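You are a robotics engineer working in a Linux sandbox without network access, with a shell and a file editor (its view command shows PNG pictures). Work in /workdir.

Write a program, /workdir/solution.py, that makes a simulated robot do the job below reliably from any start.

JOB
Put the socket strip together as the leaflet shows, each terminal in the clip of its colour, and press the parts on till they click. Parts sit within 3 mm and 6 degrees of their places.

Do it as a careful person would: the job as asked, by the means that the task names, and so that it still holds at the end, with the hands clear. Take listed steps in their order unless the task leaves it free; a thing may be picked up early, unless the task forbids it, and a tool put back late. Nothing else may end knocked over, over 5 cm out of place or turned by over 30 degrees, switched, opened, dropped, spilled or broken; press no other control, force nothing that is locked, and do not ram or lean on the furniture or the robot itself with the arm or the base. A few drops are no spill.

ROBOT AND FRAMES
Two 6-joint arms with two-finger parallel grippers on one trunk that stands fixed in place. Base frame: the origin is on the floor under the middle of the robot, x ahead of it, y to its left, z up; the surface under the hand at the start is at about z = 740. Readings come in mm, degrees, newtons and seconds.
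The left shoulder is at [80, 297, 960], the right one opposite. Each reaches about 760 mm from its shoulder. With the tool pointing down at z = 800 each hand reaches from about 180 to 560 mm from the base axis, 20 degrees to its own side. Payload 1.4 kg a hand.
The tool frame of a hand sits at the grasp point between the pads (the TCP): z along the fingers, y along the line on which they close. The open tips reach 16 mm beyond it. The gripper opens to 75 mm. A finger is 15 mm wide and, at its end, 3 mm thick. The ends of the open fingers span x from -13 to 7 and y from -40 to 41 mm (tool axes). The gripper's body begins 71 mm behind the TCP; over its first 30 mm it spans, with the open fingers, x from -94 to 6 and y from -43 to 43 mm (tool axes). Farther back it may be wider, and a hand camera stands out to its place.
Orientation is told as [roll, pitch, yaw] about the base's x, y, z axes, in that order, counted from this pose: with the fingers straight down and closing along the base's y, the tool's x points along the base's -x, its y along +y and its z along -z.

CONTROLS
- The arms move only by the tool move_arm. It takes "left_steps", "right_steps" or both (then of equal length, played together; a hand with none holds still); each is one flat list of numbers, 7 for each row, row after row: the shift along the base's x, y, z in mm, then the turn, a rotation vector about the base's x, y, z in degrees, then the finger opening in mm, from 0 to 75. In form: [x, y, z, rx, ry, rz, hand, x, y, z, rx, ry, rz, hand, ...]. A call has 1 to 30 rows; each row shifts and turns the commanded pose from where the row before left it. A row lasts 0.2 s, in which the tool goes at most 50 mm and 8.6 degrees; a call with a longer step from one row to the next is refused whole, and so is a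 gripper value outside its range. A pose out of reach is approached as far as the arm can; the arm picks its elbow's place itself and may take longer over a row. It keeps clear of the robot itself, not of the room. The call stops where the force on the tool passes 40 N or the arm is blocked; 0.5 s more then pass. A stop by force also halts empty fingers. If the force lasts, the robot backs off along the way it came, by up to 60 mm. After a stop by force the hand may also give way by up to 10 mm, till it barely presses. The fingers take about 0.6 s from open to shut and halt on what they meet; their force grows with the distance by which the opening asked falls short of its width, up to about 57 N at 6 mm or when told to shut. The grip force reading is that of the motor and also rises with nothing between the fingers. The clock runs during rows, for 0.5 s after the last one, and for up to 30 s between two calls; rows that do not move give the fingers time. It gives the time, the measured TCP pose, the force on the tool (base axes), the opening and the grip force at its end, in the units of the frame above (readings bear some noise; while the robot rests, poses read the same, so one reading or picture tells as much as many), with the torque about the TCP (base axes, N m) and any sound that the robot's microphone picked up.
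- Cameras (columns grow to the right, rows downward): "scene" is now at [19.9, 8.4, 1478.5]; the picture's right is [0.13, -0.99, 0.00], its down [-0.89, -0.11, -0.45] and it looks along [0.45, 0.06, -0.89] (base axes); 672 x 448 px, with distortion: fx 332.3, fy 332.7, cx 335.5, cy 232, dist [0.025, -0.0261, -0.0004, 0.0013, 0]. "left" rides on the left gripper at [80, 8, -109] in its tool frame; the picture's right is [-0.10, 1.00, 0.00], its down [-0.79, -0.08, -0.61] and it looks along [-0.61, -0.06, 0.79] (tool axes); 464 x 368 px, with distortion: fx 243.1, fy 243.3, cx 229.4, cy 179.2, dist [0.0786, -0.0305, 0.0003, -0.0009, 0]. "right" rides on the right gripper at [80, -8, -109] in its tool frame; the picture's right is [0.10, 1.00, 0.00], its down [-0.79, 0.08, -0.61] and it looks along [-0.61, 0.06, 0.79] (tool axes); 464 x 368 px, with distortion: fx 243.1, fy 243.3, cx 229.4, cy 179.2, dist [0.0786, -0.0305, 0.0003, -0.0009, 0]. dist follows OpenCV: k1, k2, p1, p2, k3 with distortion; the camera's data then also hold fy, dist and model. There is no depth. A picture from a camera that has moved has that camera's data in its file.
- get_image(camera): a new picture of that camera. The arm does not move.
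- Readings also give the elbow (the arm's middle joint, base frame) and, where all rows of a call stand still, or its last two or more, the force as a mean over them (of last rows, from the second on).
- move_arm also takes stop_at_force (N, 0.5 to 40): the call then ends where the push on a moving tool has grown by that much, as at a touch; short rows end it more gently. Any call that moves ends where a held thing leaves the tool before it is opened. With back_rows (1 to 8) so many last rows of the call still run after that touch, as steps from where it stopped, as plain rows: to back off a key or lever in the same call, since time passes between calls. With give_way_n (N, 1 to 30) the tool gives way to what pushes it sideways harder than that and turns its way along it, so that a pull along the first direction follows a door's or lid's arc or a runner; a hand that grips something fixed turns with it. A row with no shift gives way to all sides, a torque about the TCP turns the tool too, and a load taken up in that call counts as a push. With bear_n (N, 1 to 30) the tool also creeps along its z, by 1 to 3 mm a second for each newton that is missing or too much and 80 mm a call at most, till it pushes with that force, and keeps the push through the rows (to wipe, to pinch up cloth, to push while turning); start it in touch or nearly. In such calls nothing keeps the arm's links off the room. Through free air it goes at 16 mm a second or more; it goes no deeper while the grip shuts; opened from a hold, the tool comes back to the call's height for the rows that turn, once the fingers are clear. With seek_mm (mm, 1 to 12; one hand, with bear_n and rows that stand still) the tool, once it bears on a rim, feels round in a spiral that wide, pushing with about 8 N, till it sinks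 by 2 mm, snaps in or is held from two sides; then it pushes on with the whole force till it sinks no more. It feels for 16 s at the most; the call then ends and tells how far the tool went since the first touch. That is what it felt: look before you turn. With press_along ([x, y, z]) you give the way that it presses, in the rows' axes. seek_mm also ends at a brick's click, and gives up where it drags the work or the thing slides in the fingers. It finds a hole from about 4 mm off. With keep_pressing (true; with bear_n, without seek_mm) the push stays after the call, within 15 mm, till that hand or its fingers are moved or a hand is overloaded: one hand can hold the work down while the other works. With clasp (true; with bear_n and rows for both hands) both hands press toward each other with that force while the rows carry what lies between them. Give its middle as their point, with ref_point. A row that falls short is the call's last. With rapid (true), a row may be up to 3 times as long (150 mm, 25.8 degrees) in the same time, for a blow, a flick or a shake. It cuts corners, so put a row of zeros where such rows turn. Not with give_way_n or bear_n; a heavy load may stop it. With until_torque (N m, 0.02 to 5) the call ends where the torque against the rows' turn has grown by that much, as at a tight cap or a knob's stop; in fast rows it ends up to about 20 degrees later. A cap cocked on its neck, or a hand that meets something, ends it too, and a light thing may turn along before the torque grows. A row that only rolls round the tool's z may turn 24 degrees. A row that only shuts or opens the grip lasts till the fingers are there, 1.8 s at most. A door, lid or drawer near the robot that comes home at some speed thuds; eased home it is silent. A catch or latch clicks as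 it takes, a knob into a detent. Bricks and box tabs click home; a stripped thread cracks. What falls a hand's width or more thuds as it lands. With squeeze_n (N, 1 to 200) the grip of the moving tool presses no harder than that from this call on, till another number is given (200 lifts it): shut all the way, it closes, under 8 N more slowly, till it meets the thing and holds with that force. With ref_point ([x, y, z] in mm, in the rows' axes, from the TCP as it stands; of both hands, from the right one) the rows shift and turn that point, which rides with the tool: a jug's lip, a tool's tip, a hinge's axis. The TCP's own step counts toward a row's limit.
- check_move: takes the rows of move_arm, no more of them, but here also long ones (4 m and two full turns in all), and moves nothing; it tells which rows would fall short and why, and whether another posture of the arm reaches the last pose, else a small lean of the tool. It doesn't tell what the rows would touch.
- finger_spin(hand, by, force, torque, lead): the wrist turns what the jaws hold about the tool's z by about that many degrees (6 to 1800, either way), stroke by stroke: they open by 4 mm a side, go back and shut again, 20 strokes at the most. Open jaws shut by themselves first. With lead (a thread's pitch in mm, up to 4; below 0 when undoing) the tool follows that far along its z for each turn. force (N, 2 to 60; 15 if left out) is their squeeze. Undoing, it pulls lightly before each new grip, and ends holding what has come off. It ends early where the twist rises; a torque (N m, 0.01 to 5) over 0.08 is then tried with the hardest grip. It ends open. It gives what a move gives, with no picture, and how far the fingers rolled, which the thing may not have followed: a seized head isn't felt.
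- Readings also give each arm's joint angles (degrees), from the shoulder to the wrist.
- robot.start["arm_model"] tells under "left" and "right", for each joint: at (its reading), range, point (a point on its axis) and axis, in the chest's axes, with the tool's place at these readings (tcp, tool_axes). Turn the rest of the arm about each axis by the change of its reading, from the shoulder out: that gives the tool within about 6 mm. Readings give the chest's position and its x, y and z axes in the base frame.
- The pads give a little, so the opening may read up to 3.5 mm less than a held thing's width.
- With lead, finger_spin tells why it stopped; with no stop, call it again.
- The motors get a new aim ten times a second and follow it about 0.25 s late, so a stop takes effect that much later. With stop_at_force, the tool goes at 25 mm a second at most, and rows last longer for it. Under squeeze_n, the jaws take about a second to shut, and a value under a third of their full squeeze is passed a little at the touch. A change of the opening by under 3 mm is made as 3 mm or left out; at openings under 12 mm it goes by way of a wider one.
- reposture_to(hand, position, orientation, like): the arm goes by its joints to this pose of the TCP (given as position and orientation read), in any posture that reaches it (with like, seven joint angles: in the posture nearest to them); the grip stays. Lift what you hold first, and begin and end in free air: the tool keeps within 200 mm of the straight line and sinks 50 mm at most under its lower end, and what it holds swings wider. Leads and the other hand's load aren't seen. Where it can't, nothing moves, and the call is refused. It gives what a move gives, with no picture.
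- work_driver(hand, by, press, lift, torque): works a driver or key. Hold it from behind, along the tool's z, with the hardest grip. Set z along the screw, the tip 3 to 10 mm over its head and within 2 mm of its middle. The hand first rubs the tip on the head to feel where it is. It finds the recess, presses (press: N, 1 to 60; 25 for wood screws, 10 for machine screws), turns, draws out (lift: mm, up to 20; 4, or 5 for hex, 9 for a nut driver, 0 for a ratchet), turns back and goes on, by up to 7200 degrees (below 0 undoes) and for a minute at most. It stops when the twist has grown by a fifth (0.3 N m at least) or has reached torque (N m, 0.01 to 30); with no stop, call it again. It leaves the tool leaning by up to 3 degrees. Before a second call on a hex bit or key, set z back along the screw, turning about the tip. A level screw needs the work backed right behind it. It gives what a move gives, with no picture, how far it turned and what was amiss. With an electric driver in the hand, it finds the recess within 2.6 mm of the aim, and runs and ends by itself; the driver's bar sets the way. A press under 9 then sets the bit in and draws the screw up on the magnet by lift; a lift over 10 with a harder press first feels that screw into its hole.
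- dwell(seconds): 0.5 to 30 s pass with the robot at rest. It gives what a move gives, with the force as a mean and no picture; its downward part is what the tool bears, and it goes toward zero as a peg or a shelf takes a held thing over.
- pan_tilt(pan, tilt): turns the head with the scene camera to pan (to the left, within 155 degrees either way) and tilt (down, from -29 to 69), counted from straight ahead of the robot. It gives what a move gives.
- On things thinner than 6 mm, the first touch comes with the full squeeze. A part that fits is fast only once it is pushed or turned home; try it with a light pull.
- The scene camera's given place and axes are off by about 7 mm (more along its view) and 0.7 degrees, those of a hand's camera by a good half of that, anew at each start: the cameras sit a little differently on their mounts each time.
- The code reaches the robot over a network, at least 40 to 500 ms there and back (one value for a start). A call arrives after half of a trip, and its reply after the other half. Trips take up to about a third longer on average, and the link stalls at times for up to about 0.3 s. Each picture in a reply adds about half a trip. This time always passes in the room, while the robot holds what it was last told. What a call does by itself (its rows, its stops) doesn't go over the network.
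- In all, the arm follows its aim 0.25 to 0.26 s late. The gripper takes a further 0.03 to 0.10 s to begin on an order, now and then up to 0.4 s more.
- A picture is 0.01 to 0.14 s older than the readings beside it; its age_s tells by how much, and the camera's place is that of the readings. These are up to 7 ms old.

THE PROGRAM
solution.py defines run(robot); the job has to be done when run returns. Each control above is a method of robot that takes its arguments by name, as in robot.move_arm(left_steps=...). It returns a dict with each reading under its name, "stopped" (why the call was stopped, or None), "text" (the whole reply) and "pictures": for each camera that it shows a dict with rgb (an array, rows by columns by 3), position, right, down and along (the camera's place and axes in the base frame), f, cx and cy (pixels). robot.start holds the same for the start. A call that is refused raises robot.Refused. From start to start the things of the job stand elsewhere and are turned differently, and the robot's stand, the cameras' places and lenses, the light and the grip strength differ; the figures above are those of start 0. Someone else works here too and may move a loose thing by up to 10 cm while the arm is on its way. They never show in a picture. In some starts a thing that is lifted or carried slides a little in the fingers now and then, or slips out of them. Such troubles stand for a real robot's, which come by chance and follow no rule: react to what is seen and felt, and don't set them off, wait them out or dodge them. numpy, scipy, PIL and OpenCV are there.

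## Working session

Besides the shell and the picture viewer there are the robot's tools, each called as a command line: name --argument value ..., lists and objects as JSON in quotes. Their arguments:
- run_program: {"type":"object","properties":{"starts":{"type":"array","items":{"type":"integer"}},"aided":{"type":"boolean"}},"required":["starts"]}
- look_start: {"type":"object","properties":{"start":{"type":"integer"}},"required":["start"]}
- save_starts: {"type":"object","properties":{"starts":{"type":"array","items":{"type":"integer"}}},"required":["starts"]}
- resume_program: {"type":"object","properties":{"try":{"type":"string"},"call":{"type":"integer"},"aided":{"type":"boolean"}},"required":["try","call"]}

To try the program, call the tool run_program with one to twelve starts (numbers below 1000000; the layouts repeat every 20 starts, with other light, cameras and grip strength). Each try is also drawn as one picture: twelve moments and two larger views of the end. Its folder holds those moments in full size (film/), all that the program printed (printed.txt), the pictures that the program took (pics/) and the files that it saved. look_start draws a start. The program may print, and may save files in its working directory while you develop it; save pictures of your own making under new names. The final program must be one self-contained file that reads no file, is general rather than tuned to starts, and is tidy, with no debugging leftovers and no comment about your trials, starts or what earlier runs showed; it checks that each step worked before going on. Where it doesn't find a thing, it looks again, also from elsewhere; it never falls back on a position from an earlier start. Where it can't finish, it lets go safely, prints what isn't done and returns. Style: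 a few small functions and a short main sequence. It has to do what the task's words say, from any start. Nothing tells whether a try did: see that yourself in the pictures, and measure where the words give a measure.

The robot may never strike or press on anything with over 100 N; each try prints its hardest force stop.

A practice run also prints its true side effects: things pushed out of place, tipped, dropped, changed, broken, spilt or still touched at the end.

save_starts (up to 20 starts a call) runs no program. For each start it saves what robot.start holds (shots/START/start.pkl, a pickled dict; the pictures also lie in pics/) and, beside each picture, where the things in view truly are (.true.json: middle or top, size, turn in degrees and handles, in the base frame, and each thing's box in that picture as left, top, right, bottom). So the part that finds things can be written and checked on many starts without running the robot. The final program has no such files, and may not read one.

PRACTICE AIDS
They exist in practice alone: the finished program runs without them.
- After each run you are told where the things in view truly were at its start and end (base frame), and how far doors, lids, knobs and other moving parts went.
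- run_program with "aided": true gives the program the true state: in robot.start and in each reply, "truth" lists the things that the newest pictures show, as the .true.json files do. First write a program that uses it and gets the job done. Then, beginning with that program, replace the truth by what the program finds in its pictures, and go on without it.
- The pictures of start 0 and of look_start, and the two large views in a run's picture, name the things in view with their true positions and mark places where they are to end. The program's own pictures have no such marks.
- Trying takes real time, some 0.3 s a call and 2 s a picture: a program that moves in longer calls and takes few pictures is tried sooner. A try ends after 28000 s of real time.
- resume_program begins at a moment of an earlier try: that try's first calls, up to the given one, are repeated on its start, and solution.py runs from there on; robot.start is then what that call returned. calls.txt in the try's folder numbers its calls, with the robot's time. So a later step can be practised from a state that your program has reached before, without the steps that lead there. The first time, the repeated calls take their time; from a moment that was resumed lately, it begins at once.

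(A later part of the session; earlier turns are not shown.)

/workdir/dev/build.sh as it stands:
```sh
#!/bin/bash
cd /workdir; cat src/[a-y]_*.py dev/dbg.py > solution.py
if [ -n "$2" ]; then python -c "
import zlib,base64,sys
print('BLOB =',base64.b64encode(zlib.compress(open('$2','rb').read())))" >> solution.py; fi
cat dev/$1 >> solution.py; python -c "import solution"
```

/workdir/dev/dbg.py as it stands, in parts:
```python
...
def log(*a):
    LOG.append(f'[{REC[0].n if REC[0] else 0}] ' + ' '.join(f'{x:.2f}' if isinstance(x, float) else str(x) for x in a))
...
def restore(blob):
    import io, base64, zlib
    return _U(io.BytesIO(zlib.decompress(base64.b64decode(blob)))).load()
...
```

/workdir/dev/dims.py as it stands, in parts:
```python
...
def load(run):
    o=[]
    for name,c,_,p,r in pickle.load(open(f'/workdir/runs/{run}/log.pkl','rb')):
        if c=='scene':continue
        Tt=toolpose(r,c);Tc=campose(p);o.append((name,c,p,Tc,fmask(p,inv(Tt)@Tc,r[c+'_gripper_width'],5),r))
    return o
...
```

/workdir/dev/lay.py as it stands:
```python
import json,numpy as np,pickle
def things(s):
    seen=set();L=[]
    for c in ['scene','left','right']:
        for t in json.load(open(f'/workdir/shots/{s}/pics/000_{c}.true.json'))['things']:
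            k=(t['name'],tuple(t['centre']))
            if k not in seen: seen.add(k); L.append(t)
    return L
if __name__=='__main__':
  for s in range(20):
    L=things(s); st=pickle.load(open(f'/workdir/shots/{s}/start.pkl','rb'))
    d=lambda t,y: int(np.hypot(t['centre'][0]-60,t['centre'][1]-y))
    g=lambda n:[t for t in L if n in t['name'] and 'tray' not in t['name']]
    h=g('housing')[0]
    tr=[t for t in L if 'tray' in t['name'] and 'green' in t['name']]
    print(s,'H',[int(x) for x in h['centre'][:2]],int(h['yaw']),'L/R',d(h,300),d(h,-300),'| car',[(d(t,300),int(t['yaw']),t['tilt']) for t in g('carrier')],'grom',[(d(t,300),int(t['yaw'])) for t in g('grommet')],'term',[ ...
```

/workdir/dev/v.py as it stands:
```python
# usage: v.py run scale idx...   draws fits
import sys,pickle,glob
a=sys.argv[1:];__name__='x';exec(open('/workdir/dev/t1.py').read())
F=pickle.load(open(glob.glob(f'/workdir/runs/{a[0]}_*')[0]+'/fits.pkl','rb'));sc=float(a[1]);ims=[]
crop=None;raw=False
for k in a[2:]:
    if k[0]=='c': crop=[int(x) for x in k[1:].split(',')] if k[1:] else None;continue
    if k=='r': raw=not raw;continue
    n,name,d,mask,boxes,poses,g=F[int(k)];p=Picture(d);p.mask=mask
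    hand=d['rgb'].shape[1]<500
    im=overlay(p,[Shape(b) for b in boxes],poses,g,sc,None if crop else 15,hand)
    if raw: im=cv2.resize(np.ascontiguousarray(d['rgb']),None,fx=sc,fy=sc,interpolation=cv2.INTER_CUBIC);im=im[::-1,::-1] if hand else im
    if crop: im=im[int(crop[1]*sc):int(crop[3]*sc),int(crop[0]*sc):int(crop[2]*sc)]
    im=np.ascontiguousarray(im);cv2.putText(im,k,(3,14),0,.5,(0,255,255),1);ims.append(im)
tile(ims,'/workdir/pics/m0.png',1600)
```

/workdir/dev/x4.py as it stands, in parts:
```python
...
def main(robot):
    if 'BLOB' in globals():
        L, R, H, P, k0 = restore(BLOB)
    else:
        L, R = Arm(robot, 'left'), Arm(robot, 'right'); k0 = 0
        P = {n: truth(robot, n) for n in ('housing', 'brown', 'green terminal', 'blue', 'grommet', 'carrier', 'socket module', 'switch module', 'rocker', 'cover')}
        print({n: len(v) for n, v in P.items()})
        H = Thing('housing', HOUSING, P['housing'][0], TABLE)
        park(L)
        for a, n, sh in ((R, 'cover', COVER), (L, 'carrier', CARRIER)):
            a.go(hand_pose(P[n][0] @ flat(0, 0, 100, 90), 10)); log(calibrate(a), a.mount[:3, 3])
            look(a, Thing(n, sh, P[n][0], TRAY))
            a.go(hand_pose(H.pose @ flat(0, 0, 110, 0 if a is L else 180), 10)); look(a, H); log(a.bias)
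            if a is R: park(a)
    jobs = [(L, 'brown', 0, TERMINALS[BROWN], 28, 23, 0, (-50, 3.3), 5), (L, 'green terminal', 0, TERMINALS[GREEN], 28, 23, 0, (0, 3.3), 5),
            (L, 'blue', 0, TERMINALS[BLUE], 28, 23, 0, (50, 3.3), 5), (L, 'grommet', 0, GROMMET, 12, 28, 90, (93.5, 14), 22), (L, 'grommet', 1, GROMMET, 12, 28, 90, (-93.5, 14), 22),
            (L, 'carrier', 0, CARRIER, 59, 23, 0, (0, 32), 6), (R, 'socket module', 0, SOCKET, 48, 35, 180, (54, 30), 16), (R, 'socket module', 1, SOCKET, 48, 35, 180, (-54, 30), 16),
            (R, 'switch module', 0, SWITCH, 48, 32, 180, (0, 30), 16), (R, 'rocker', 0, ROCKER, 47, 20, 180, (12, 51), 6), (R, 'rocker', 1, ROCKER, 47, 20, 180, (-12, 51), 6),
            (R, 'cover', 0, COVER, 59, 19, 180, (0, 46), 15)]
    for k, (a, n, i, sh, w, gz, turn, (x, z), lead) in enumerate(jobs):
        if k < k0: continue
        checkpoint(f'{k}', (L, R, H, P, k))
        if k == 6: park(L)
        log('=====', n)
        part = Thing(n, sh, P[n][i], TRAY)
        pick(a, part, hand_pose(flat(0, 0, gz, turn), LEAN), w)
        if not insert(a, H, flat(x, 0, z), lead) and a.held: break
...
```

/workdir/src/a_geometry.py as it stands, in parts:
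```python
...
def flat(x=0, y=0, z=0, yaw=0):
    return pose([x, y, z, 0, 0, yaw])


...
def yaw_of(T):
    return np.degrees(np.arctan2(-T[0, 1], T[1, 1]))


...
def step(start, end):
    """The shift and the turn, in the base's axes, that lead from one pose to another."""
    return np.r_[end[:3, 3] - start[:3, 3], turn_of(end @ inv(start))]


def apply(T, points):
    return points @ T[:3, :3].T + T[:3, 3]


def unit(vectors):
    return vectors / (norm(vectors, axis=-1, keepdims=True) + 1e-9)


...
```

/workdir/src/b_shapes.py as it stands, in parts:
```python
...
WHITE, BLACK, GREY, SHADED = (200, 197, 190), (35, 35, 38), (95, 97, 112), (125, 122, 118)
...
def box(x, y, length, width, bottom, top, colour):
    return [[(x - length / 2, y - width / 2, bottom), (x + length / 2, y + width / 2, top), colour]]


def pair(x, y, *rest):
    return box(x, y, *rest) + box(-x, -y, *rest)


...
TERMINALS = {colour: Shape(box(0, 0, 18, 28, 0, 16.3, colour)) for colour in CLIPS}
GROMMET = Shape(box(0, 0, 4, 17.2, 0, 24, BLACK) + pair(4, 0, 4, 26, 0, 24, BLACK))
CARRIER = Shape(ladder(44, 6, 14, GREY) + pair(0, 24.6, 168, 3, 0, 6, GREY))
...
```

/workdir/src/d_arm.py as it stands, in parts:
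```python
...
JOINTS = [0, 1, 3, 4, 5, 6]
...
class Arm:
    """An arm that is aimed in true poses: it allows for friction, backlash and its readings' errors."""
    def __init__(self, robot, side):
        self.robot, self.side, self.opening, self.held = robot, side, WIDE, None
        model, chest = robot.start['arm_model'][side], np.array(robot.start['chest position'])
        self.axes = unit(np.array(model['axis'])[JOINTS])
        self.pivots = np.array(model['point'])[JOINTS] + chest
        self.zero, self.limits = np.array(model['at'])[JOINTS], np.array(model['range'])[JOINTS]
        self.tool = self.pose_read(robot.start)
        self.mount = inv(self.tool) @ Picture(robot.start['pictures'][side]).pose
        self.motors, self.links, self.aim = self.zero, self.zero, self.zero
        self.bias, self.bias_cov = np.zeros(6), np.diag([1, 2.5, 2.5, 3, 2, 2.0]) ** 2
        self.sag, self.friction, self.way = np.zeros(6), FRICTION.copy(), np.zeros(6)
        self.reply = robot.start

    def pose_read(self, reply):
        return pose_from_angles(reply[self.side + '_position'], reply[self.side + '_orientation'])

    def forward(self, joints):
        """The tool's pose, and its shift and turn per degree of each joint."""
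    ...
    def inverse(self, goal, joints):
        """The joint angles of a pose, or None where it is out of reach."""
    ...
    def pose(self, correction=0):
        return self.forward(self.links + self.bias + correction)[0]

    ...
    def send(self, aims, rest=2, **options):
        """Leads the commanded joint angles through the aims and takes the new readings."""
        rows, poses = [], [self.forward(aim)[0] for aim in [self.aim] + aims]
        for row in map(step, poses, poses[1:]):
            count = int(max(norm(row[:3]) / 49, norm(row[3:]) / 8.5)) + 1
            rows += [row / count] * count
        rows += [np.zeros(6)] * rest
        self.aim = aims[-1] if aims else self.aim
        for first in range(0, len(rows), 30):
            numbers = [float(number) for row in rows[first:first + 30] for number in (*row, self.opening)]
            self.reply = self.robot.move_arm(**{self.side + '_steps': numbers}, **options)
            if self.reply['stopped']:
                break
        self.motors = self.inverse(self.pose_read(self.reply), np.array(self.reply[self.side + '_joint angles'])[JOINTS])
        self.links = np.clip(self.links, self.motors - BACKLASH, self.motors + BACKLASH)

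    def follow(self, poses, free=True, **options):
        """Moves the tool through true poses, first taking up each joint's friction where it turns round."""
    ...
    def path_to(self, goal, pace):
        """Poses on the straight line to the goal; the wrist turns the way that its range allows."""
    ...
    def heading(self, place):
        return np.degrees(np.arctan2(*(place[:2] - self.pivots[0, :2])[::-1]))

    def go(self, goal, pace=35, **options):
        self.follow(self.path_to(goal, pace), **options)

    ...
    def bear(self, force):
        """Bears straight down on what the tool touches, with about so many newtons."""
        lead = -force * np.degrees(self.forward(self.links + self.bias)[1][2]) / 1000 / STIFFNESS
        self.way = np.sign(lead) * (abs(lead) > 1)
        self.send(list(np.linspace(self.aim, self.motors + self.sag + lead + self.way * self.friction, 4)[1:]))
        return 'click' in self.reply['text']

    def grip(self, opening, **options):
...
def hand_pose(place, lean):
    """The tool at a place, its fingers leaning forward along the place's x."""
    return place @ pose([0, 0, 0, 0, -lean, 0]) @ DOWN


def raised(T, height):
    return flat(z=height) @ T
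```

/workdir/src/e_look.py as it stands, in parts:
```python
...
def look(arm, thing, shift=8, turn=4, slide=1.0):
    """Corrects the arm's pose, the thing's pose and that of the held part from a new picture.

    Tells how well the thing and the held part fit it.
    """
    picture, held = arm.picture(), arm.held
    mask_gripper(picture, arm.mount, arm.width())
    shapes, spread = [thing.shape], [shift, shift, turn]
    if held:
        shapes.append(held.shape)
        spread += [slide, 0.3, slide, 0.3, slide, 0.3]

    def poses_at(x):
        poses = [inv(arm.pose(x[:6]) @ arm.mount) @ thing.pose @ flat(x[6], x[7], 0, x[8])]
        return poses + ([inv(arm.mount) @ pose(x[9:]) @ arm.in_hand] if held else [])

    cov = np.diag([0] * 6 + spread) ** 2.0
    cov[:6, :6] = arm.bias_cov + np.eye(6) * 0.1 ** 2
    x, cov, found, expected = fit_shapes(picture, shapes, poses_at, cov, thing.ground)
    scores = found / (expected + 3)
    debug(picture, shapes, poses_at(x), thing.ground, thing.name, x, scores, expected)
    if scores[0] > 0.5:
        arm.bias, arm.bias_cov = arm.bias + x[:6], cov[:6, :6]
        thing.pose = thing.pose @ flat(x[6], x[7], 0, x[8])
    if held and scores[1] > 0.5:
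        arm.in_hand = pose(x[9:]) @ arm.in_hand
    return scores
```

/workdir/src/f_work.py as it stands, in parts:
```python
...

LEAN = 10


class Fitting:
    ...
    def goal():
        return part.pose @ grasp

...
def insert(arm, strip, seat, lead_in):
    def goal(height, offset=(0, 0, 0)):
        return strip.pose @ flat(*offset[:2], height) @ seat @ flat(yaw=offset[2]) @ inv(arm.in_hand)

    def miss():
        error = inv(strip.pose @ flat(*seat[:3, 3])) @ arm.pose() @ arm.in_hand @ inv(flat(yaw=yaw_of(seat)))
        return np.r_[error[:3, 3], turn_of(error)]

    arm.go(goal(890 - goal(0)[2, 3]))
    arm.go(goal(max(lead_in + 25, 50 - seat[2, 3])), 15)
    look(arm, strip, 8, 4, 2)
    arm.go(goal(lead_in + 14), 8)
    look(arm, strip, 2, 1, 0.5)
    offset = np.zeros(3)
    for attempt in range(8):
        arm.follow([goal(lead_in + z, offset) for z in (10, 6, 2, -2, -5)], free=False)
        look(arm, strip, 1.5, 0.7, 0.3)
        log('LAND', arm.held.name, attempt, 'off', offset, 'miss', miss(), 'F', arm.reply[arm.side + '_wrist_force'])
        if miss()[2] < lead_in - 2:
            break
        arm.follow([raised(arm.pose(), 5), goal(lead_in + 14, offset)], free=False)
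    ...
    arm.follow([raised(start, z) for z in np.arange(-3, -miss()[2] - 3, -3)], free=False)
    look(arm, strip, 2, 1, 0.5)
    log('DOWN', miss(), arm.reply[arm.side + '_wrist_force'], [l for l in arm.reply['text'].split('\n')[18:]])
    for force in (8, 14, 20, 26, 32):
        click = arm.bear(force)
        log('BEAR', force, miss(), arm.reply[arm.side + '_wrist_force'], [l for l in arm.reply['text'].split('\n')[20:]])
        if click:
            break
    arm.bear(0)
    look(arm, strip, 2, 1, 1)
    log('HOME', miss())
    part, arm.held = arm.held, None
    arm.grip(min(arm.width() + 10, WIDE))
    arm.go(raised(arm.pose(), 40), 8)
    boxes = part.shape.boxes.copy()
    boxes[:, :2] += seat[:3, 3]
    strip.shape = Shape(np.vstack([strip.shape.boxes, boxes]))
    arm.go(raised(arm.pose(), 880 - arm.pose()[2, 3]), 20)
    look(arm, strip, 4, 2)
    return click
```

View /workdir/pics/m0.png

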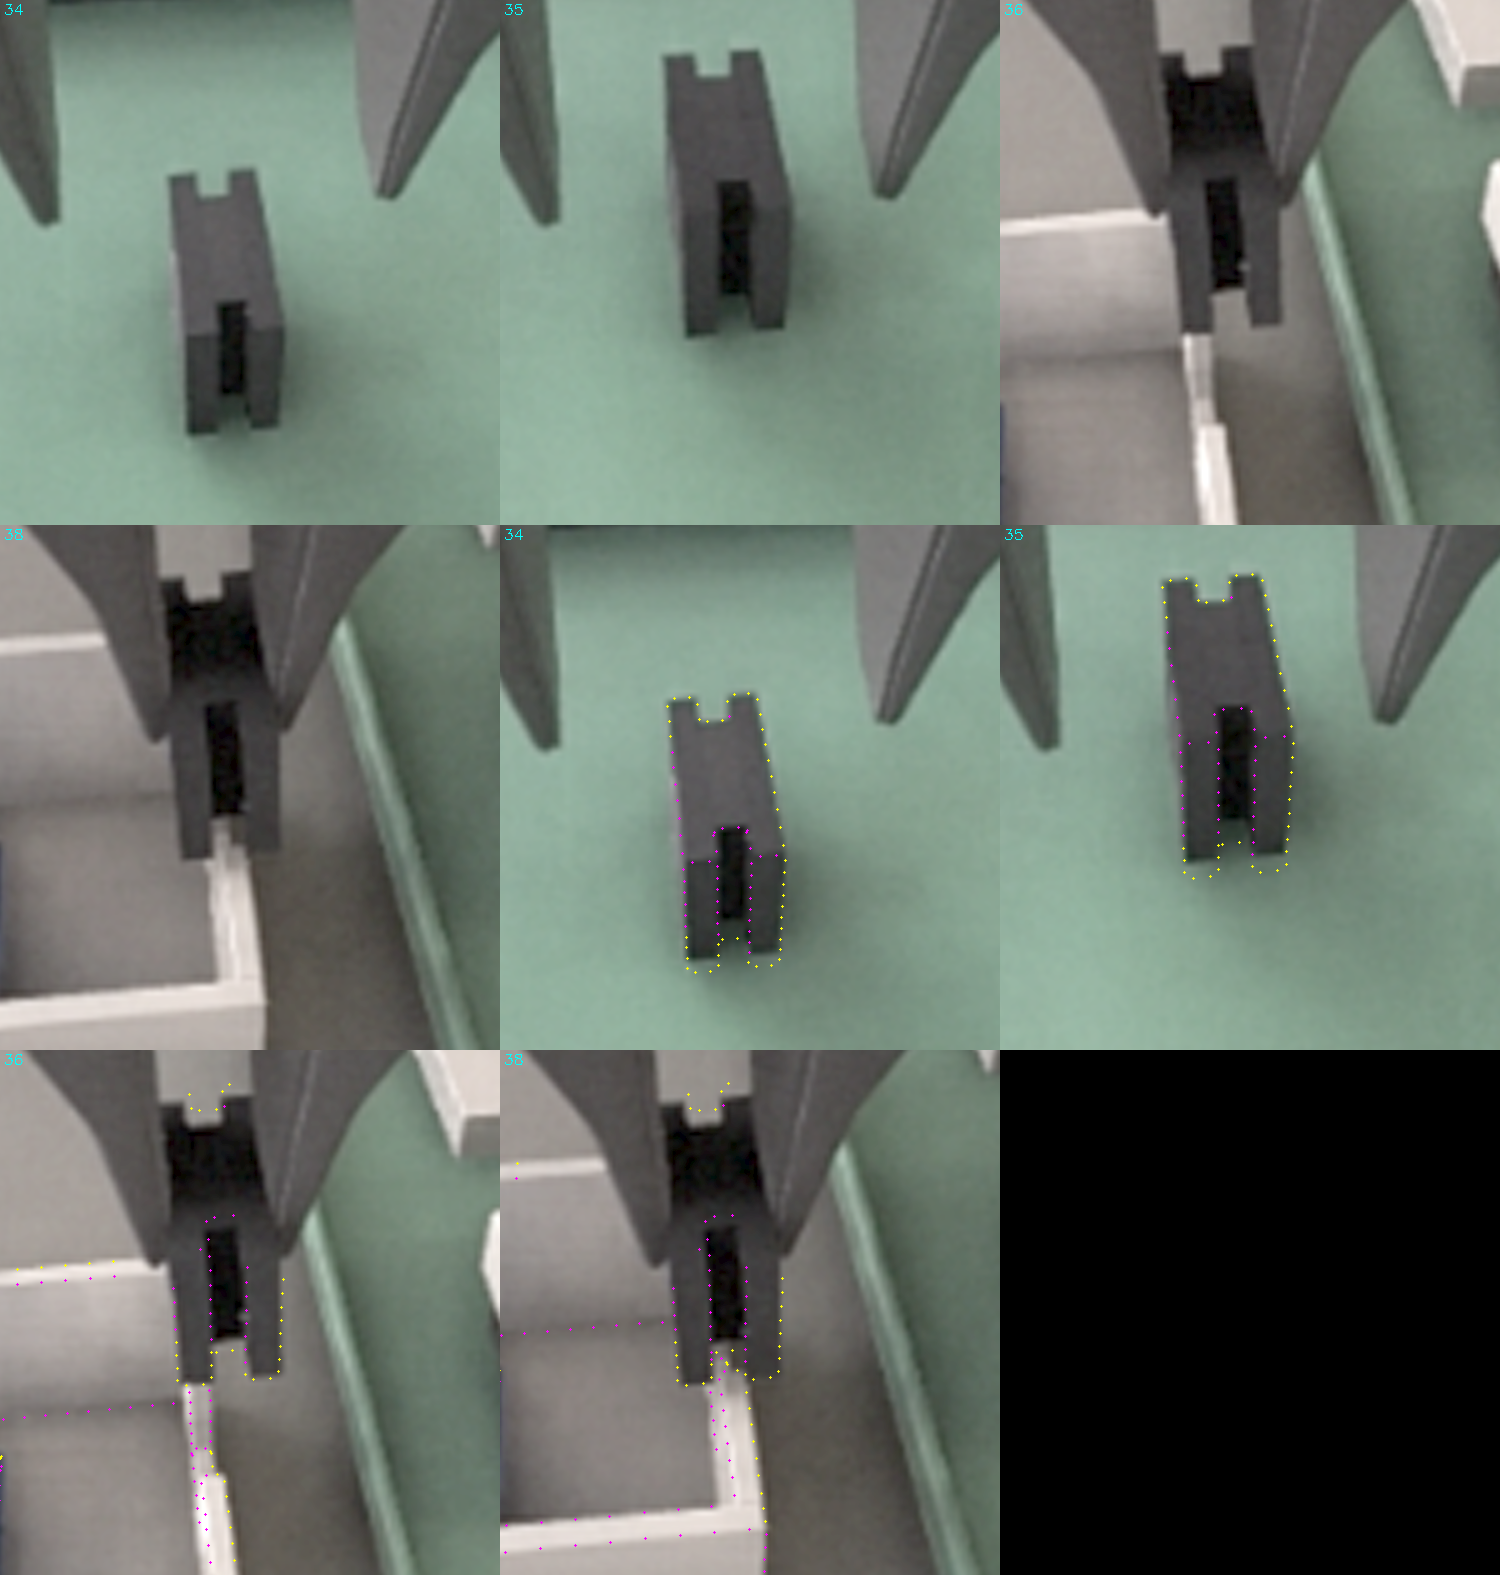

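```bash
cd /workdir/dev && cat > reach.py <<'E'
import pickle,sys
for f in 'a_geometry b_shapes c_vision d_arm'.split(): exec(open(f'/workdir/src/{f}.py').read())
from lay import things
class Rb: pass
def can(a,T,margin=4):
    az=a.heading(T[:3,3]); j0=np.array([az*-1 if False else 0,0,0,0,0,0.])
    j=a.zero
    start=a.forward(j)[0]
    a.links=a.zero
    for P in a.path_to(T,60):
        j=a.inverse(P,j)
        if j is None: return None
    return j if ((j>a.limits[:,0]+margin)&(j<a.limits[:,1]-margin)).all() else None
def minlean(a,T,z,turns):
    for lean in (10,15,20,25,30,35):
        for t in turns:
            if all(can(a,flat(*(8*unit(np.r_[T[:2,3]-a.pivots[0,:2],0])))@hand_pose(T@flat(0,0,z+h,t),lean)) is not None for h in (0,60)): return str(lean)
    return '--'
for s in range(20):
    rb=Rb();rb.start=pickle.load(open(f'/workdir/shots/{s}/start.pkl','rb'));L,R=Arm(rb,'left'),Arm(rb,'right')
    if s==0: print(L.limits,L.pivots,L.axes,L.zero)
    TH=things(s);g=lambda n:sorted([flat(*t['centre'][:2],t['foot_top_z'][0],t['yaw']) for t in TH if n in t['name'] and 'tray' not in t['name']],key=lambda T:-T[1,3])
    H=g('housing')[0];f=lambda T,z,tu=(0,180):minlean(L,T,z,tu)+'/'+minlean(R,T,z,tu)
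    print(s,'H',H[:2,3].astype(int),int(yaw_of(H)),[f(H@flat(x),50) for x in(-54,0,54)],'G',[minlean(L,H@flat(x),42,(90,-90)) for x in(-93,93)],'|',*[n[:4]+' '+' '.join(f(T,25) for T in g(n)) for n in('carrier','socket module','switch module','rocker','cover')],'|',[minlean(L,T,25,(0,180)) for T in g('terminal')],[minlean(L,T,25,(90,-90)) for T in g('grommet')])
E
python reach.py
```

```text
[[-148.  173.]
 [ -88.  118.]
 [   2.  175.]
 [ -88.   88.]
 [   2.  178.]
 [-118.  118.]] [[  59.9  299.9  919. ]
 [  79.7  297.1  959.9]
 [  91.3  295.5 1223.6]
 [ 340.1  261.  1200.7]
 [ 379.3  255.6 1126.7]
 [ 340.2  261.4 1091.4]] [[ 0.00000000e+00  0.00000000e+00 -9.99999999e-01]
 [ 1.37304013e-01  9.90528953e-01  0.00000000e+00]
 [ 1.37304013e-01  9.90528953e-01  0.00000000e+00]
 [ 1.37304013e-01  9.90528953e-01  0.00000000e+00]
 [ 9.90528948e-01 -1.37304013e-01  1.00002923e-04]
 [-1.39993938e-03 -9.19960166e-03  9.99956702e-01]] [  7.89   2.55 106.42  71.02  90.53   7.65]
0 H [400 121] -65 ['10/--', '10/30', '10/20'] G ['10', '10'] | carr 10/-- sock 10/10 --/10 swit 25/10 rock 10/10 20/10 cove --/10 | ['10', '10', '10'] ['10', '10']
1 H [427 192] -81 ['10/--', '10/--', '10/35'] G ['10', '10'] | carr 10/-- sock 10/10 --/10 swit 20/10 rock 10/10 20/10 cove --/10 | ['10', '10', '10'] ['10', '10']
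2 H [464  19] -86 ['10/25', '10/15', '20/10'] G ['10', '25'] | carr 10/-- sock --/10 --/10 swit --/10 rock --/10 --/10 cove --/10 | ['10', '10', '10'] ['10', '10']
3 H [503  50] -59 ['10/--', '10/--', '25/--'] G ['10', '--'] | carr --/-- sock --/10 --/10 swit --/10 rock --/10 --/10 cove --/10 | ['10', '10', '10'] ['10', '10']
4 H [459 174] -64 ['10/--', '10/--', '10/--'] G ['10', '10'] | carr 20/-- sock 20/10 --/10 swit 35/10 rock 10/10 25/10 cove --/15 | ['10', '10', '10'] ['10', '10']
5 H [431  -7] -76 ['10/10', '10/10', '15/10'] G ['10', '35'] | carr 10/-- sock 35/10 --/10 swit --/10 rock --/10 --/10 cove --/10 | ['10', '10', '10'] ['10', '10']
6 H [475 -51] -76 ['10/10', '20/10', '35/10'] G ['10', '--'] | carr --/-- sock --/10 --/10 swit --/10 rock --/10 --/10 cove --/10 | ['10', '10', '10'] ['10', '10']
7 H [437  85] -95 ['10/35', '10/20', '10/10'] G ['10', '10'] | carr 10/-- sock 15/10 --/10 swit 35/10 rock 20/10 35/10 cove --/10 | ['10', '10', '10'] ['10', '10']
8 H [462  78] -112 ['10/35', '10/25', '10/10'] G ['10', '10'] | carr 10/-- sock 30/10 --/10 swit --/10 rock 25/10 --/10 cove --/10 | ['10', '10', '10'] ['10', '10']
9 H [441 126] -91 ['10/--', '10/30', '10/20'] G ['10', '10'] | carr 10/-- sock 10/10 35/10 swit 20/10 rock 10/10 15/10 cove --/10 | ['10', '10', '10'] ['10', '10']
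10 H [432 169] -79 ['10/--', '10/--', '10/35'] G ['10', '10'] | carr 10/-- sock 10/10 --/10 swit 20/10 rock 10/10 20/10 cove --/10 | ['10', '10', '10'] ['10', '10']
11 H [528 155] -99 ['10/--', '10/--', '10/--'] G ['10', '15'] | carr --/-- sock --/30 --/10 swit --/15 rock 25/10 --/10 cove --/-- | ['10', '10', '10'] ['10', '10']
12 H [471 168] -122 ['10/--', '10/--', '10/25'] G ['10', '10'] | carr 15/-- sock 20/10 --/10 swit 35/10 rock 10/10 20/10 cove --/15 | ['10', '10', '10'] ['10', '10']
13 H [366 173] -127 ['10/35', '10/25', '10/15'] G ['10', '10'] | carr 10/-- sock 10/10 --/10 swit 25/10 rock 10/10 20/10 cove --/10 | ['10', '10', '10'] ['10', '10']
14 H [360  55] -93 ['10/10', '10/10', '10/10'] G ['10', '10'] | carr 10/-- sock 10/10 --/10 swit 30/10 rock 10/10 30/10 cove --/10 | ['10', '10', '10'] ['10', '10']
15 H [472  41] -61 ['10/--', '10/--', '20/--'] G ['10', '--'] | carr 10/-- sock 35/10 --/10 swit --/10 rock 30/10 --/10 cove --/10 | ['10', '10', '10'] ['10', '10']
16 H [372  61] -96 ['10/15', '10/10', '10/10'] G ['10', '10'] | carr 10/-- sock 20/10 --/10 swit --/10 rock 15/10 35/10 cove --/10 | ['10', '10', '10'] ['10', '10']
17 H [412  53] -74 ['10/20', '10/10', '10/10'] G ['10', '10'] | carr 10/-- sock 35/10 --/10 swit --/10 rock 25/10 --/10 cove --/10 | ['10', '10', '10'] ['10', '10']
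18 H [493 108] -98 ['10/--', '10/--', '10/25'] G ['10', '10'] | carr 30/-- sock 20/10 --/10 swit --/10 rock 15/10 30/10 cove --/10 | ['10', '10', '10'] ['10', '10']
19 H [436 167] -114 ['10/--', '10/35', '10/20'] G ['10', '10'] | carr 10/-- sock 10/10 --/10 swit 25/10 rock 10/10 20/10 cove --/10 | ['10', '10', '10'] ['10', '10']
```

```bash
cd /workdir && python -c "
import pickle
C=pickle.load(open('runs/012_start14/calls.pkl','rb'))
for n,name,kw,o in C:
    if 'heard' in o['text'] or 'sound' in o['text']: print(n,name,[l for l in o['text'].split('\n') if 'heard' in l or 'sound' in l])
print(C[150][1],C[150][3]['text'],C[150][3].keys())
print(C[101][3].keys())
"; ls runs/012_start14 | head -30; cat runs/012_start14/*.txt | grep -v '^\[' | grep -iv 'move_arm\|get_image' | head -40
```

```text
36 move_arm ['heard: snap']
72 move_arm ['heard: snap']
102 move_arm ['heard: snap']
get_image taken dict_keys(['stopped', 'text', 'taken', 'truth'])
dict_keys(['stopped', 'text', 'time', 'left_position', 'left_orientation', 'left_wrist_force', 'left_mean force', 'left_wrist_torque', 'left_gripper_width', 'left_finger_force', 'left_joint angles', 'left_elbow', 'right_position', 'right_orientation', 'right_wrist_force', 'right_mean force', 'right_wrist_torque', 'right_gripper_width', 'right_finger_force', 'right_joint angles', 'right_elbow', "left joints allow a turn about the tool's z of", 'chest position', 'chest axes', 'head pan, tilt', 'heard', 'truth'])
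calls.pkl
calls.txt
ck_0_12.pkl
ck_1_45.pkl
ck_2_81.pkl
ck_3_111.pkl
ck_4_162.pkl
film
film.png
fits.pkl
log.txt
pics
printed.txt
solution.py
{'housing': 1, 'brown': 1, 'green terminal': 1, 'blue': 1, 'grommet': 2, 'carrier': 1, 'socket module': 2, 'switch module': 1, 'rocker': 2, 'cover': 1}
Traceback (most recent call last):
  File "solution.py", line 648, in run
    try: main(REC[0])
         ~~~~^^^^^^^^
  File "solution.py", line 682, in main
    pick(a, part, hand_pose(flat(0, 0, gz, turn), LEAN), w)
    ~~~~^^^^^^^^^^^^^^^^^^^^^^^^^^^^^^^^^^^^^^^^^^^^^^^^^^^
  File "solution.py", line 534, in pick
    arm.go(raised(arm.pose(), max(0, 860 - arm.pose()[2, 3])))
    ~~~~~~^^^^^^^^^^^^^^^^^^^^^^^^^^^^^^^^^^^^^^^^^^^^^^^^^^^^
  File "solution.py", line 439, in go
    self.follow(self.path_to(goal, pace), **options)
    ~~~~~~~~~~~^^^^^^^^^^^^^^^^^^^^^^^^^^^^^^^^^^^^^
  File "solution.py", line 419, in follow
    self.send(aims[1:], **options)
    ~~~~~~~~~^^^^^^^^^^^^^^^^^^^^^
  File "solution.py", line 403, in send
    self.links = np.clip(self.links, self.motors - BACKLASH, self.motors + BACKLASH)
                                     ~~~~~~~~~~~~^~~~~~~~~~
TypeError: unsupported operand type(s) for -: 'NoneType' and 'float'
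```

```bash
cd /workdir && python - <<'E'
import re
def sub(f,a,b):
    s=open(f).read(); assert a in s,(f,a); open(f,'w').write(s.replace(a,b))
sub('src/b_shapes.py',"box(0, 0, 4, 17.2, 0, 24, BLACK) + pair(4, 0, 4, 26, 0, 24, BLACK)","box(0, 0, 4, 17.2, 4, 24, BLACK) + pair(4, 0, 4, 26, 3, 24, BLACK)")
sub('src/d_arm.py',"""        self.motors = self.inverse(self.pose_read(self.reply), np.array(self.reply[self.side + '_joint angles'])[JOINTS])
""","""        coarse = np.array(self.reply[self.side + '_joint angles'])[JOINTS]
        T, slopes = self.forward(coarse)
        self.motors = coarse + np.clip(np.linalg.solve(slopes, step(T, self.pose_read(self.reply))), -0.3, 0.3)
        if self.reply['stopped']:
            self.aim = self.motors
""")
sub('src/d_arm.py',"""        return 'click' in self.reply['text']
""","")
sub('src/d_arm.py',"""            if self.reply['stopped']:
                break
""","""            self.clicked |= 'snap' in str(self.reply.get('heard'))
            if self.reply.get('heard') or self.reply['stopped']: log('!!', self.reply.get('heard'), self.reply['stopped'])
            if self.reply['stopped']:
                break
""")
sub('src/d_arm.py',"        self.reply = robot.start\n","        self.reply, self.clicked = robot.start, False\n")
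s=open('src/f_work.py').read()
a=s.index("    arm.go(goal(890"); b=s.index("    arm.bear(0)")
s=s[:a]+"""    arm.clicked = False
    arm.go(goal(890 - goal(0)[2, 3]))
    arm.go(goal(max(lead_in + 25, 50 - seat[2, 3])), 15)
    look(arm, strip, 8, 4, 0.7)
    arm.go(goal(lead_in + 14), 8)
    look(arm, strip, 2, 1, 0.3)
    ahead = inv(strip.pose)[:3, :3] @ goal(0)[:3, :3]
    for attempt, (u, v) in enumerate(DITHER):
        offset = ahead @ [u, v, 0] * [1, 1, 0]
        arm.follow([goal(lead_in + z, offset) for z in (10, 6, 2, -2, -5)], free=False)
        look(arm, strip, 1.5, 0.7, 0.2)
        log('LAND', arm.held.name, attempt, 'off', offset, 'miss', miss(), 'F', arm.reply[arm.side + '_wrist_force'])
        if miss()[2] < lead_in - 2:
            break
        arm.follow([raised(arm.pose(), 5), goal(lead_in + 14, offset)], free=False)
    else:
        return False
    start = arm.pose()
    arm.follow([raised(start, z) for z in np.arange(-3, -miss()[2] - 3, -3)], free=False)
    look(arm, strip, 2, 1, 0.2)
    log('DOWN', miss(), arm.reply[arm.side + '_wrist_force'])
    for force in (8, 12, 16, 20, 24, 28):
        if arm.clicked:
            break
        arm.bear(force)
        log('BEAR', force, miss(), arm.reply[arm.side + '_wrist_force'], arm.clicked)
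"""+s[b:]
s=s.replace("return click","return arm.clicked").replace("look(arm, strip, 2, 1, 1)","look(arm, strip, 2, 1, 0.5)").replace("LEAN = 10\n","LEAN = 10\nDITHER = [(0, 0), (0, 0), (1.2, 0), (-1.2, 0), (0, 1), (0, -1), (2.4, 0), (-2.4, 0), (0, 0)]\n")
open('src/f_work.py','w').write(s)
sub('dev/x4.py',"L, R, H, P, k0 = restore(BLOB)","L, R, H, P, k0 = restore(BLOB); L.clicked = R.clicked = False")
E
dev/build.sh x4.py runs/012_start14/ck_3_111.pkl
```

```text
(no output)
```

resume_program --try "012_start14" --call 111 --aided true

```text
start 14: the program ran to its end; ended at 284 s after 42 calls; force stops 0; side effects: strip grommet0 is still touched; picture: runs/013_start14/film.png
truly, at the start (base frame, mm): socket housing middle [360.0, 55.0, 759.0], turned -93.0 degrees; cable grommet middle [381.0, 377.0, 756.0], turned -89.0 degrees; cable grommet middle [383.0, 287.0, 756.0], turned -89.0 degrees; brown terminal middle [314.0, 261.0, 752.0], turned -89.0 degrees; green terminal middle [311.0, 401.0, 752.0], turned -89.0 degrees; blue terminal middle [312.0, 331.0, 752.0], turned -89.0 degrees; carrier frame middle [487.0, 334.0, 751.0], turned -89.0 degrees; socket module middle [362.0, -115.0, 759.0], turned -92.0 degrees; socket module middle [356.0, -274.0, 759.0], turned -92.0 degrees; switch module middle [359.0, -194.0, 757.0], turned -92.0 degrees; switch rocker middle [281.0, -151.0, 750.0], turned -92.0 degrees; switch rocker middle [278.0, -231.0, 750.0], turned -92.0 degrees; cover frame middle [454.0, -198.0, 750.0], turned -92.0 degrees; green terminal tray middle [412.0, 333.0, 746.0], turned -89.0 degrees; green module tray middle [379.0, -195.0, 746.0], turned -92.0 degrees; socket leaflet middle [680.0, 60.0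, 873.0], turned -90.0 degrees
truly, at the end (base frame, mm): socket housing middle [358.0, 57.0, 759.0], turned -93.0 degrees; cable grommet middle [356.0, -36.0, 795.0], turned -93.0 degrees; brown terminal middle [361.0, 107.0, 753.0], turned -93.0 degrees; green terminal middle [358.0, 57.0, 753.0], turned -94.0 degrees; blue terminal middle [356.0, 7.0, 753.0], turned -93.0 degrees; carrier frame middle [487.0, 334.0, 751.0], turned -89.0 degrees; socket module middle [362.0, -115.0, 759.0], turned -92.0 degrees; socket module middle [356.0, -274.0, 759.0], turned -92.0 degrees; switch module middle [359.0, -194.0, 757.0], turned -92.0 degrees; switch rocker middle [281.0, -151.0, 750.0], turned -92.0 degrees; switch rocker middle [278.0, -231.0, 750.0], turned -92.0 degrees; cover frame middle [454.0, -198.0, 750.0], turned -92.0 degrees; green module tray middle [379.0, -195.0, 746.0], turned -92.0 degrees; socket leaflet middle [680.0, 60.0, 873.0], turned -90.0 degrees; spray rose middle [540.0, -555.0, 754.0], turned -90.0 degrees; green terminal tray middle [412.0, 333.0, 746.0], turned -89.0 degrees
```

```bash
cd /workdir && cat runs/013_start14/printed.txt; grep -v ' fit ' runs/013_start14/log.txt; grep ' fit ' runs/013_start14/log.txt | head -8 | tail -6
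```

```text
[0] checkpoint 3
[0] ===== grommet
[8] grasp err [-0.45 -0.74  0.02  0.   -0.   -0.05]
[9] closed pose [388.61 379.08 771.51] [  0.01 -10.1    1.95] lag [ 0.44  1.03  0.54 -0.73  0.35  0.63] F [0.2, 1.1, 4.2] w 11.20  
[17] LAND grommet 0 off [0. 0. 0.] miss [ 0.43  0.64 24.2   0.15 -0.35 -0.12] F [-0.3, -1.3, 5.1]
[20] LAND grommet 1 off [0. 0. 0.] miss [ 0.31  1.65 24.36  0.33 -0.24  0.22] F [0.9, -1.0, 6.8]
[23] LAND grommet 2 off [ 0.   -1.18 -0.  ] miss [ 0.39 -0.66 24.4  -0.1  -0.27  0.18] F [1.8, -0.5, 5.6]
[26] LAND grommet 3 off [-0.    1.18  0.  ] miss [-0.18  1.11 24.4   0.44 -0.12 -0.16] F [0.3, -1.2, 6.4]
[29] LAND grommet 4 off [-1. -0. -0.] miss [-2.59 -1.53 26.66 -0.49  0.08 -0.3 ] F [2.2, -4.2, 10.0]
[32] LAND grommet 5 off [1. 0. 0.] miss [-0.25  1.59 24.6   0.22 -0.17  0.16] F [1.0, -0.5, 6.8]
[35] LAND grommet 6 off [ 0.   -2.36 -0.  ] miss [-2.74 -1.78 26.74 -0.13  0.59  0.12] F [3.8, -2.6, 9.6]
[38] LAND grommet 7 off [-0.    2.36  0.  ] miss [ 0.1   2.6  24.54  0.18 -0.09 -0.06] F [-0.7, -1.0, 6.5]
[41] LAND grommet 8 off [0. 0. 0.] miss [-1.89  0.58 26.75 -0.23  0.35  0.17] F [4.0, -2.7, 8.5]
[8]    fit 2 grommet [-0.   -0.01 -0.01 -0.01 -0.01  0.    0.   -0.06  0.02] score [0.9] [45.]
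[13]    fit 3 housing [-0.04  0.03 -0.02  0.17 -0.21 -0.08 -0.95 -1.02  0.14 -0.1   0.26  0.23 -0.07 -0.02  0.06] score [0.91 0.9 ] [174.  28.]
[15]    fit 4 housing [-0.03 -0.02 -0.02  0.09 -0.11 -0.04 -0.16 -0.31  0.   -0.    0.03  0.03 -0.01  0.    0.01] score [0.9 0.9] [163.  28.]
[17]    fit 5 housing [-0.04 -0.01  0.01  0.03 -0.09 -0.04  0.2  -0.12  0.07  0.01 -0.02  0.02 -0.    0.   -0.01] score [0.88 0.9 ] [149.  28.]
[20]    fit 6 housing [-0.01 -0.01 -0.03 -0.02 -0.05 -0.02 -0.16 -0.25  0.03 -0.01 -0.01  0.01  0.01 -0.   -0.02] score [0.91 0.9 ] [151.  28.]
[23]    fit 7 housing [ 0.    0.01 -0.02  0.01 -0.1  -0.03 -0.33 -0.19  0.05 -0.    0.01  0.01 -0.01  0.   -0.  ] score [0.9 0.9] [151.  28.]
```

```bash
cd /workdir && python -c "
import pickle
C=pickle.load(open('runs/013_start14/calls.pkl','rb'))
for n,name,kw,o in C:
    if name=='get_image': print(n,[(t['name'][:9],t['centre'],t['yaw'],t['tilt'],t['size']) for t in o['truth'] if 'grom' in t['name'] or 'housing' in t['name']])
"; python dev/v.py 013 5 c195,175,295,280 2 4 5 8 r 5 8 && python -c "
import cv2,numpy as np
im=cv2.imread('pics/m0.png').astype(float);cv2.imwrite('pics/m0.png',(255*(im/255)**0.6).astype(np.uint8))"
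```

```text
4 [('socket ho', [359.0, 55.0, 759.0], -93.0, 0, [190.0, 59.0, 38.0]), ('cable gro', [381.0, 377.0, 756.0], -89.0, 0, [12.0, 26.0, 24.0]), ('cable gro', [383.0, 287.0, 756.0], -89.0, 0, [12.0, 26.0, 24.0])]
6 [('socket ho', [359.0, 55.0, 759.0], -93.0, 0, [190.0, 59.0, 38.0]), ('cable gro', [381.0, 377.0, 756.0], -89.0, 0, [12.0, 26.0, 24.0]), ('cable gro', [383.0, 287.0, 756.0], -89.0, 0, [12.0, 26.0, 24.0])]
8 [('socket ho', [359.0, 55.0, 759.0], -93.0, 0, [190.0, 59.0, 38.0]), ('cable gro', [381.0, 377.0, 756.0], -89.0, 0, [12.0, 26.0, 24.0]), ('cable gro', [383.0, 287.0, 756.0], -89.0, 0, [12.0, 26.0, 24.0])]
13 [('socket ho', [359.0, 55.0, 759.0], -93.0, 0, [190.0, 59.0, 38.0]), ('cable gro', [354.0, -40.0, 810.0], -93.0, 1, [12.0, 26.0, 24.0]), ('cable gro', [383.0, 287.0, 756.0], -89.0, 0, [12.0, 26.0, 24.0])]
15 [('socket ho', [359.0, 55.0, 759.0], -93.0, 0, [190.0, 59.0, 38.0]), ('cable gro', [356.0, -39.0, 800.0], -93.0, 0, [12.0, 26.0, 24.0]), ('cable gro', [383.0, 287.0, 756.0], -89.0, 0, [12.0, 26.0, 24.0])]
17 [('socket ho', [359.0, 55.0, 759.0], -93.0, 0, [190.0, 59.0, 38.0]), ('cable gro', [357.0, -39.0, 788.0], -93.0, 0, [12.0, 26.0, 24.0]), ('cable gro', [383.0, 287.0, 756.0], -89.0, 0, [12.0, 26.0, 24.0])]
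20 [('socket ho', [359.0, 55.0, 759.0], -93.0, 0, [190.0, 59.0, 38.0]), ('cable gro', [358.0, -39.0, 788.0], -93.0, 1, [12.0, 26.0, 24.0]), ('cable gro', [383.0, 287.0, 756.0], -89.0, 0, [12.0, 26.0, 24.0])]
23 [('socket ho', [359.0, 55.0, 759.0], -93.0, 0, [190.0, 59.0, 38.0]), ('cable gro', [355.0, -39.0, 788.0], -93.0, 0, [12.0, 26.0, 24.0]), ('cable gro', [383.0, 287.0, 756.0], -89.0, 0, [12.0, 26.0, 24.0])]
26 [('socket ho', [359.0, 55.0, 759.0], -93.0, 0, [190.0, 59.0, 38.0]), ('cable gro', [357.0, -38.0, 788.0], -93.0, 1, [12.0, 26.0, 24.0]), ('cable gro', [383.0, 287.0, 756.0], -89.0, 0, [12.0, 26.0, 24.0])]
29 [('socket ho', [359.0, 55.0, 759.0], -93.0, 0, [190.0, 59.0, 38.0]), ('cable gro', [355.0, -36.0, 790.0], -93.0, 1, [12.0, 26.0, 24.0]), ('cable gro', [383.0, 287.0, 756.0], -89.0, 0, [12.0, 26.0, 24.0])]
32 [('socket ho', [359.0, 55.0, 759.0], -93.0, 0, [190.0, 59.0, 38.0]), ('cable gro', [358.0, -38.0, 788.0], -93.0, 1, [12.0, 26.0, 24.0]), ('cable gro', [383.0, 287.0, 756.0], -89.0, 0, [12.0, 26.0, 24.0])]
35 [('socket ho', [359.0, 56.0, 759.0], -93.0, 0, [190.0, 59.0, 38.0]), ('cable gro', [355.0, -35.0, 790.0], -93.0, 1, [12.0, 26.0, 24.0]), ('cable gro', [383.0, 287.0, 756.0], -89.0, 0, [12.0, 26.0, 24.0])]
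38 [('socket ho', [359.0, 56.0, 759.0], -93.0, 0, [190.0, 59.0, 38.0]), ('cable gro', [359.0, -38.0, 788.0], -93.0, 1, [12.0, 26.0, 24.0]), ('cable gro', [383.0, 287.0, 756.0], -89.0, 0, [12.0, 26.0, 24.0])]
41 [('socket ho', [359.0, 56.0, 759.0], -93.0, 0, [190.0, 59.0, 38.0]), ('cable gro', [357.0, -36.0, 790.0], -93.0, 1, [12.0, 26.0, 24.0]), ('cable gro', [383.0, 287.0, 756.0], -89.0, 0, [12.0, 26.0, 24.0])]
```

View /workdir/pics/m0.png

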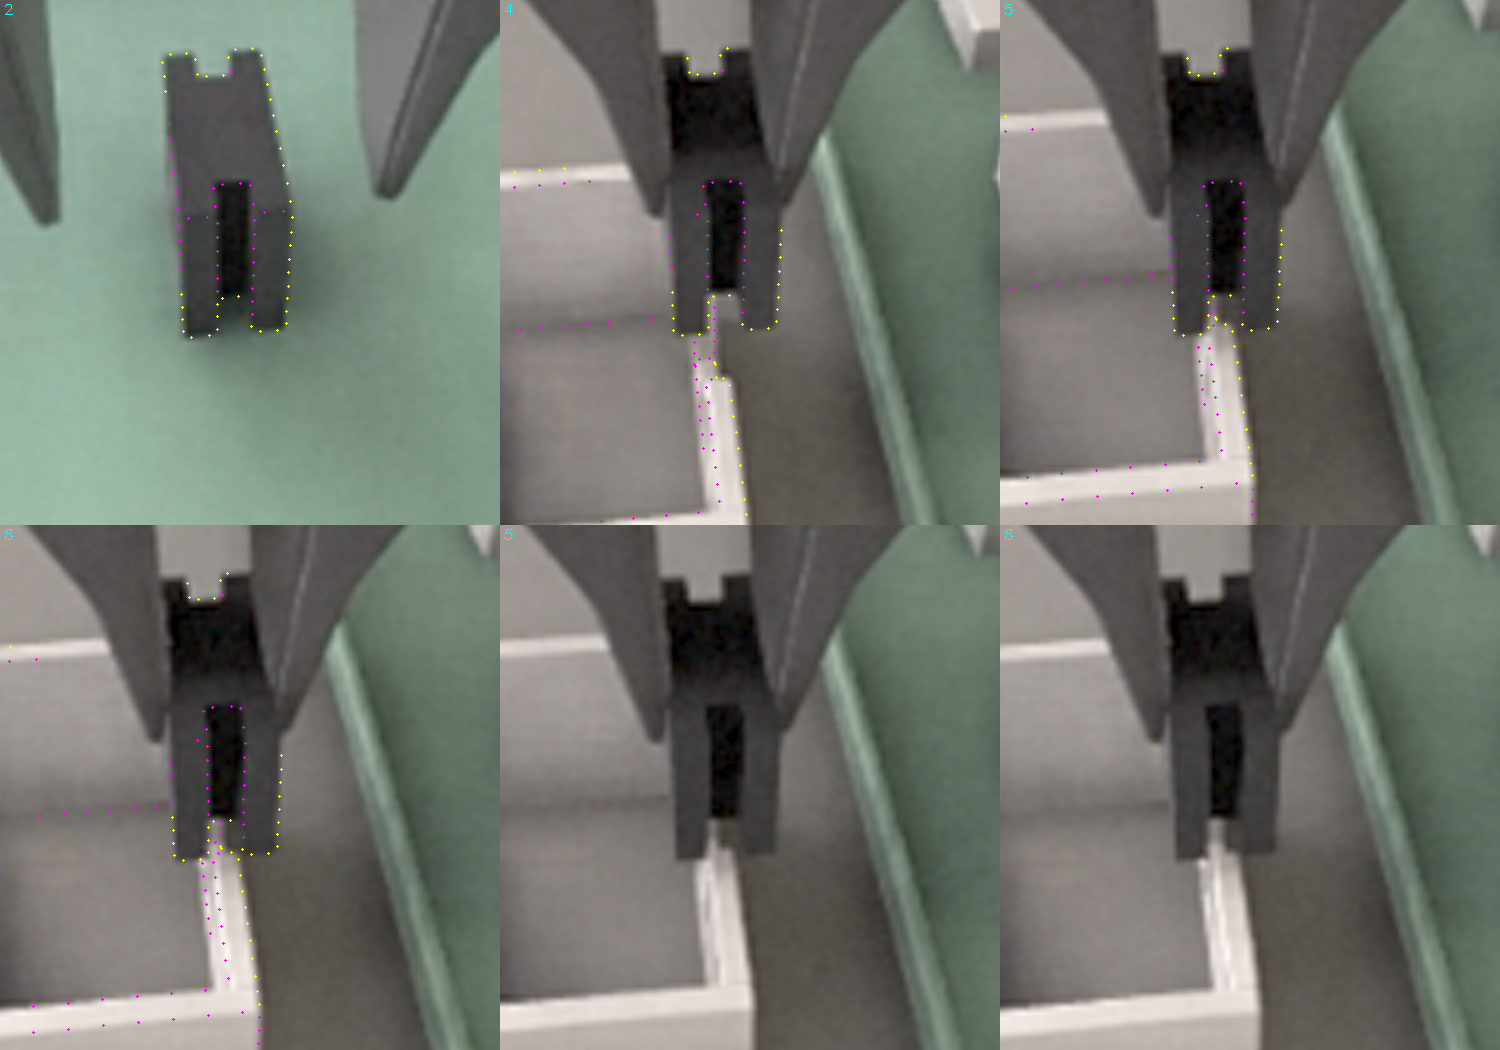

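```bash
cd /workdir && cat > dev/sub.py <<'E'
def sub(f,a,b):
    f='/workdir/'+f;s=open(f).read(); assert s.count(a)==1,(f,a,s.count(a)); open(f,'w').write(s.replace(a,b))
E
python - <<'E'
exec(open('dev/sub.py').read())
sub('src/b_shapes.py',"box(0, 0, 4, 17.2, 4, 24, BLACK) + pair(4, 0, 4, 26, 3, 24, BLACK)","box(0, 0, 4, 17.2, 3, 24, BLACK) + pair(4, 0, 4, 26, 1.8, 24, BLACK)")
sub('src/f_work.py',"""            break
        arm.follow([raised(arm.pose(), 5)""","""            break
        if abs(miss()[:2] @ ahead[:2, 1]) < 1.2:
            ray = apply(arm.in_hand, arm.held.shape.size * [0, 0, 0.5]) - arm.mount[:3, 3]
            arm.in_hand = flat(*ray * (lead_in - miss()[2]) / (ahead @ ray)[2]) @ arm.in_hand
        arm.follow([raised(arm.pose(), 5)""")
sub('src/e_look.py',"np.eye(6) * 0.1 ** 2","np.diag(0.08 + 0.01 * abs(arm.links - arm.seen_at)) ** 2")
sub('src/e_look.py',"        arm.bias, arm.bias_cov = arm.bias + x[:6], cov[:6, :6]\n","        arm.bias, arm.bias_cov, arm.seen_at = arm.bias + x[:6], cov[:6, :6], arm.links\n")
sub('src/d_arm.py',"        self.reply, self.clicked = robot.start, False\n","        self.reply, self.clicked, self.seen_at = robot.start, False, self.zero\n")
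sub('dev/x4.py',"L.clicked = R.clicked = False","L.clicked = R.clicked = False; L.seen_at, R.seen_at = L.links, R.links")
E
dev/build.sh x4.py runs/012_start14/ck_3_111.pkl
```

```text
(no output)
```

resume_program --try "012_start14" --call 111 --aided true

```text
start 14: the program ran to its end; ended at 489 s after 146 calls; force stops 0; side effects: strip module0 is still touched; picture: runs/014_start14/film.png
truly, at the start (base frame, mm): socket housing middle [360.0, 55.0, 759.0], turned -93.0 degrees; cable grommet middle [381.0, 377.0, 756.0], turned -89.0 degrees; cable grommet middle [383.0, 287.0, 756.0], turned -89.0 degrees; brown terminal middle [314.0, 261.0, 752.0], turned -89.0 degrees; green terminal middle [311.0, 401.0, 752.0], turned -89.0 degrees; blue terminal middle [312.0, 331.0, 752.0], turned -89.0 degrees; carrier frame middle [487.0, 334.0, 751.0], turned -89.0 degrees; socket module middle [362.0, -115.0, 759.0], turned -92.0 degrees; socket module middle [356.0, -274.0, 759.0], turned -92.0 degrees; switch module middle [359.0, -194.0, 757.0], turned -92.0 degrees; switch rocker middle [281.0, -151.0, 750.0], turned -92.0 degrees; switch rocker middle [278.0, -231.0, 750.0], turned -92.0 degrees; cover frame middle [454.0, -198.0, 750.0], turned -92.0 degrees; green terminal tray middle [412.0, 333.0, 746.0], turned -89.0 degrees; green module tray middle [379.0, -195.0, 746.0], turned -92.0 degrees; socket leaflet middle [680.0, 60.0, 873.0], turned -90.0 degrees
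truly, at the end (base frame, mm): socket housing middle [364.0, 56.0, 759.0], turned -93.0 degrees; cable grommet middle [360.0, -38.0, 766.0], turned -92.0 degrees; cable grommet middle [369.0, 149.0, 766.0], turned -93.0 degrees; brown terminal middle [367.0, 106.0, 753.0], turned -92.0 degrees; green terminal middle [364.0, 56.0, 753.0], turned -93.0 degrees; blue terminal middle [362.0, 6.0, 753.0], turned -93.0 degrees; carrier frame middle [364.0, 56.0, 779.0], turned -93.0 degrees; socket module middle [362.0, 2.0, 810.0], turned -92.0 degrees; socket module middle [356.0, -274.0, 759.0], turned -92.0 degrees; switch module middle [359.0, -194.0, 757.0], turned -92.0 degrees; switch rocker middle [281.0, -151.0, 750.0], turned -92.0 degrees; switch rocker middle [278.0, -231.0, 750.0], turned -92.0 degrees; cover frame middle [454.0, -198.0, 750.0], turned -92.0 degrees; green module tray middle [379.0, -195.0, 746.0], turned -92.0 degrees; green terminal tray middle [412.0, 333.0, 746.0], turned -89.0 degrees; socket leaflet middle [680.0, 60.0, 873.0], turned -90.0 degrees
```

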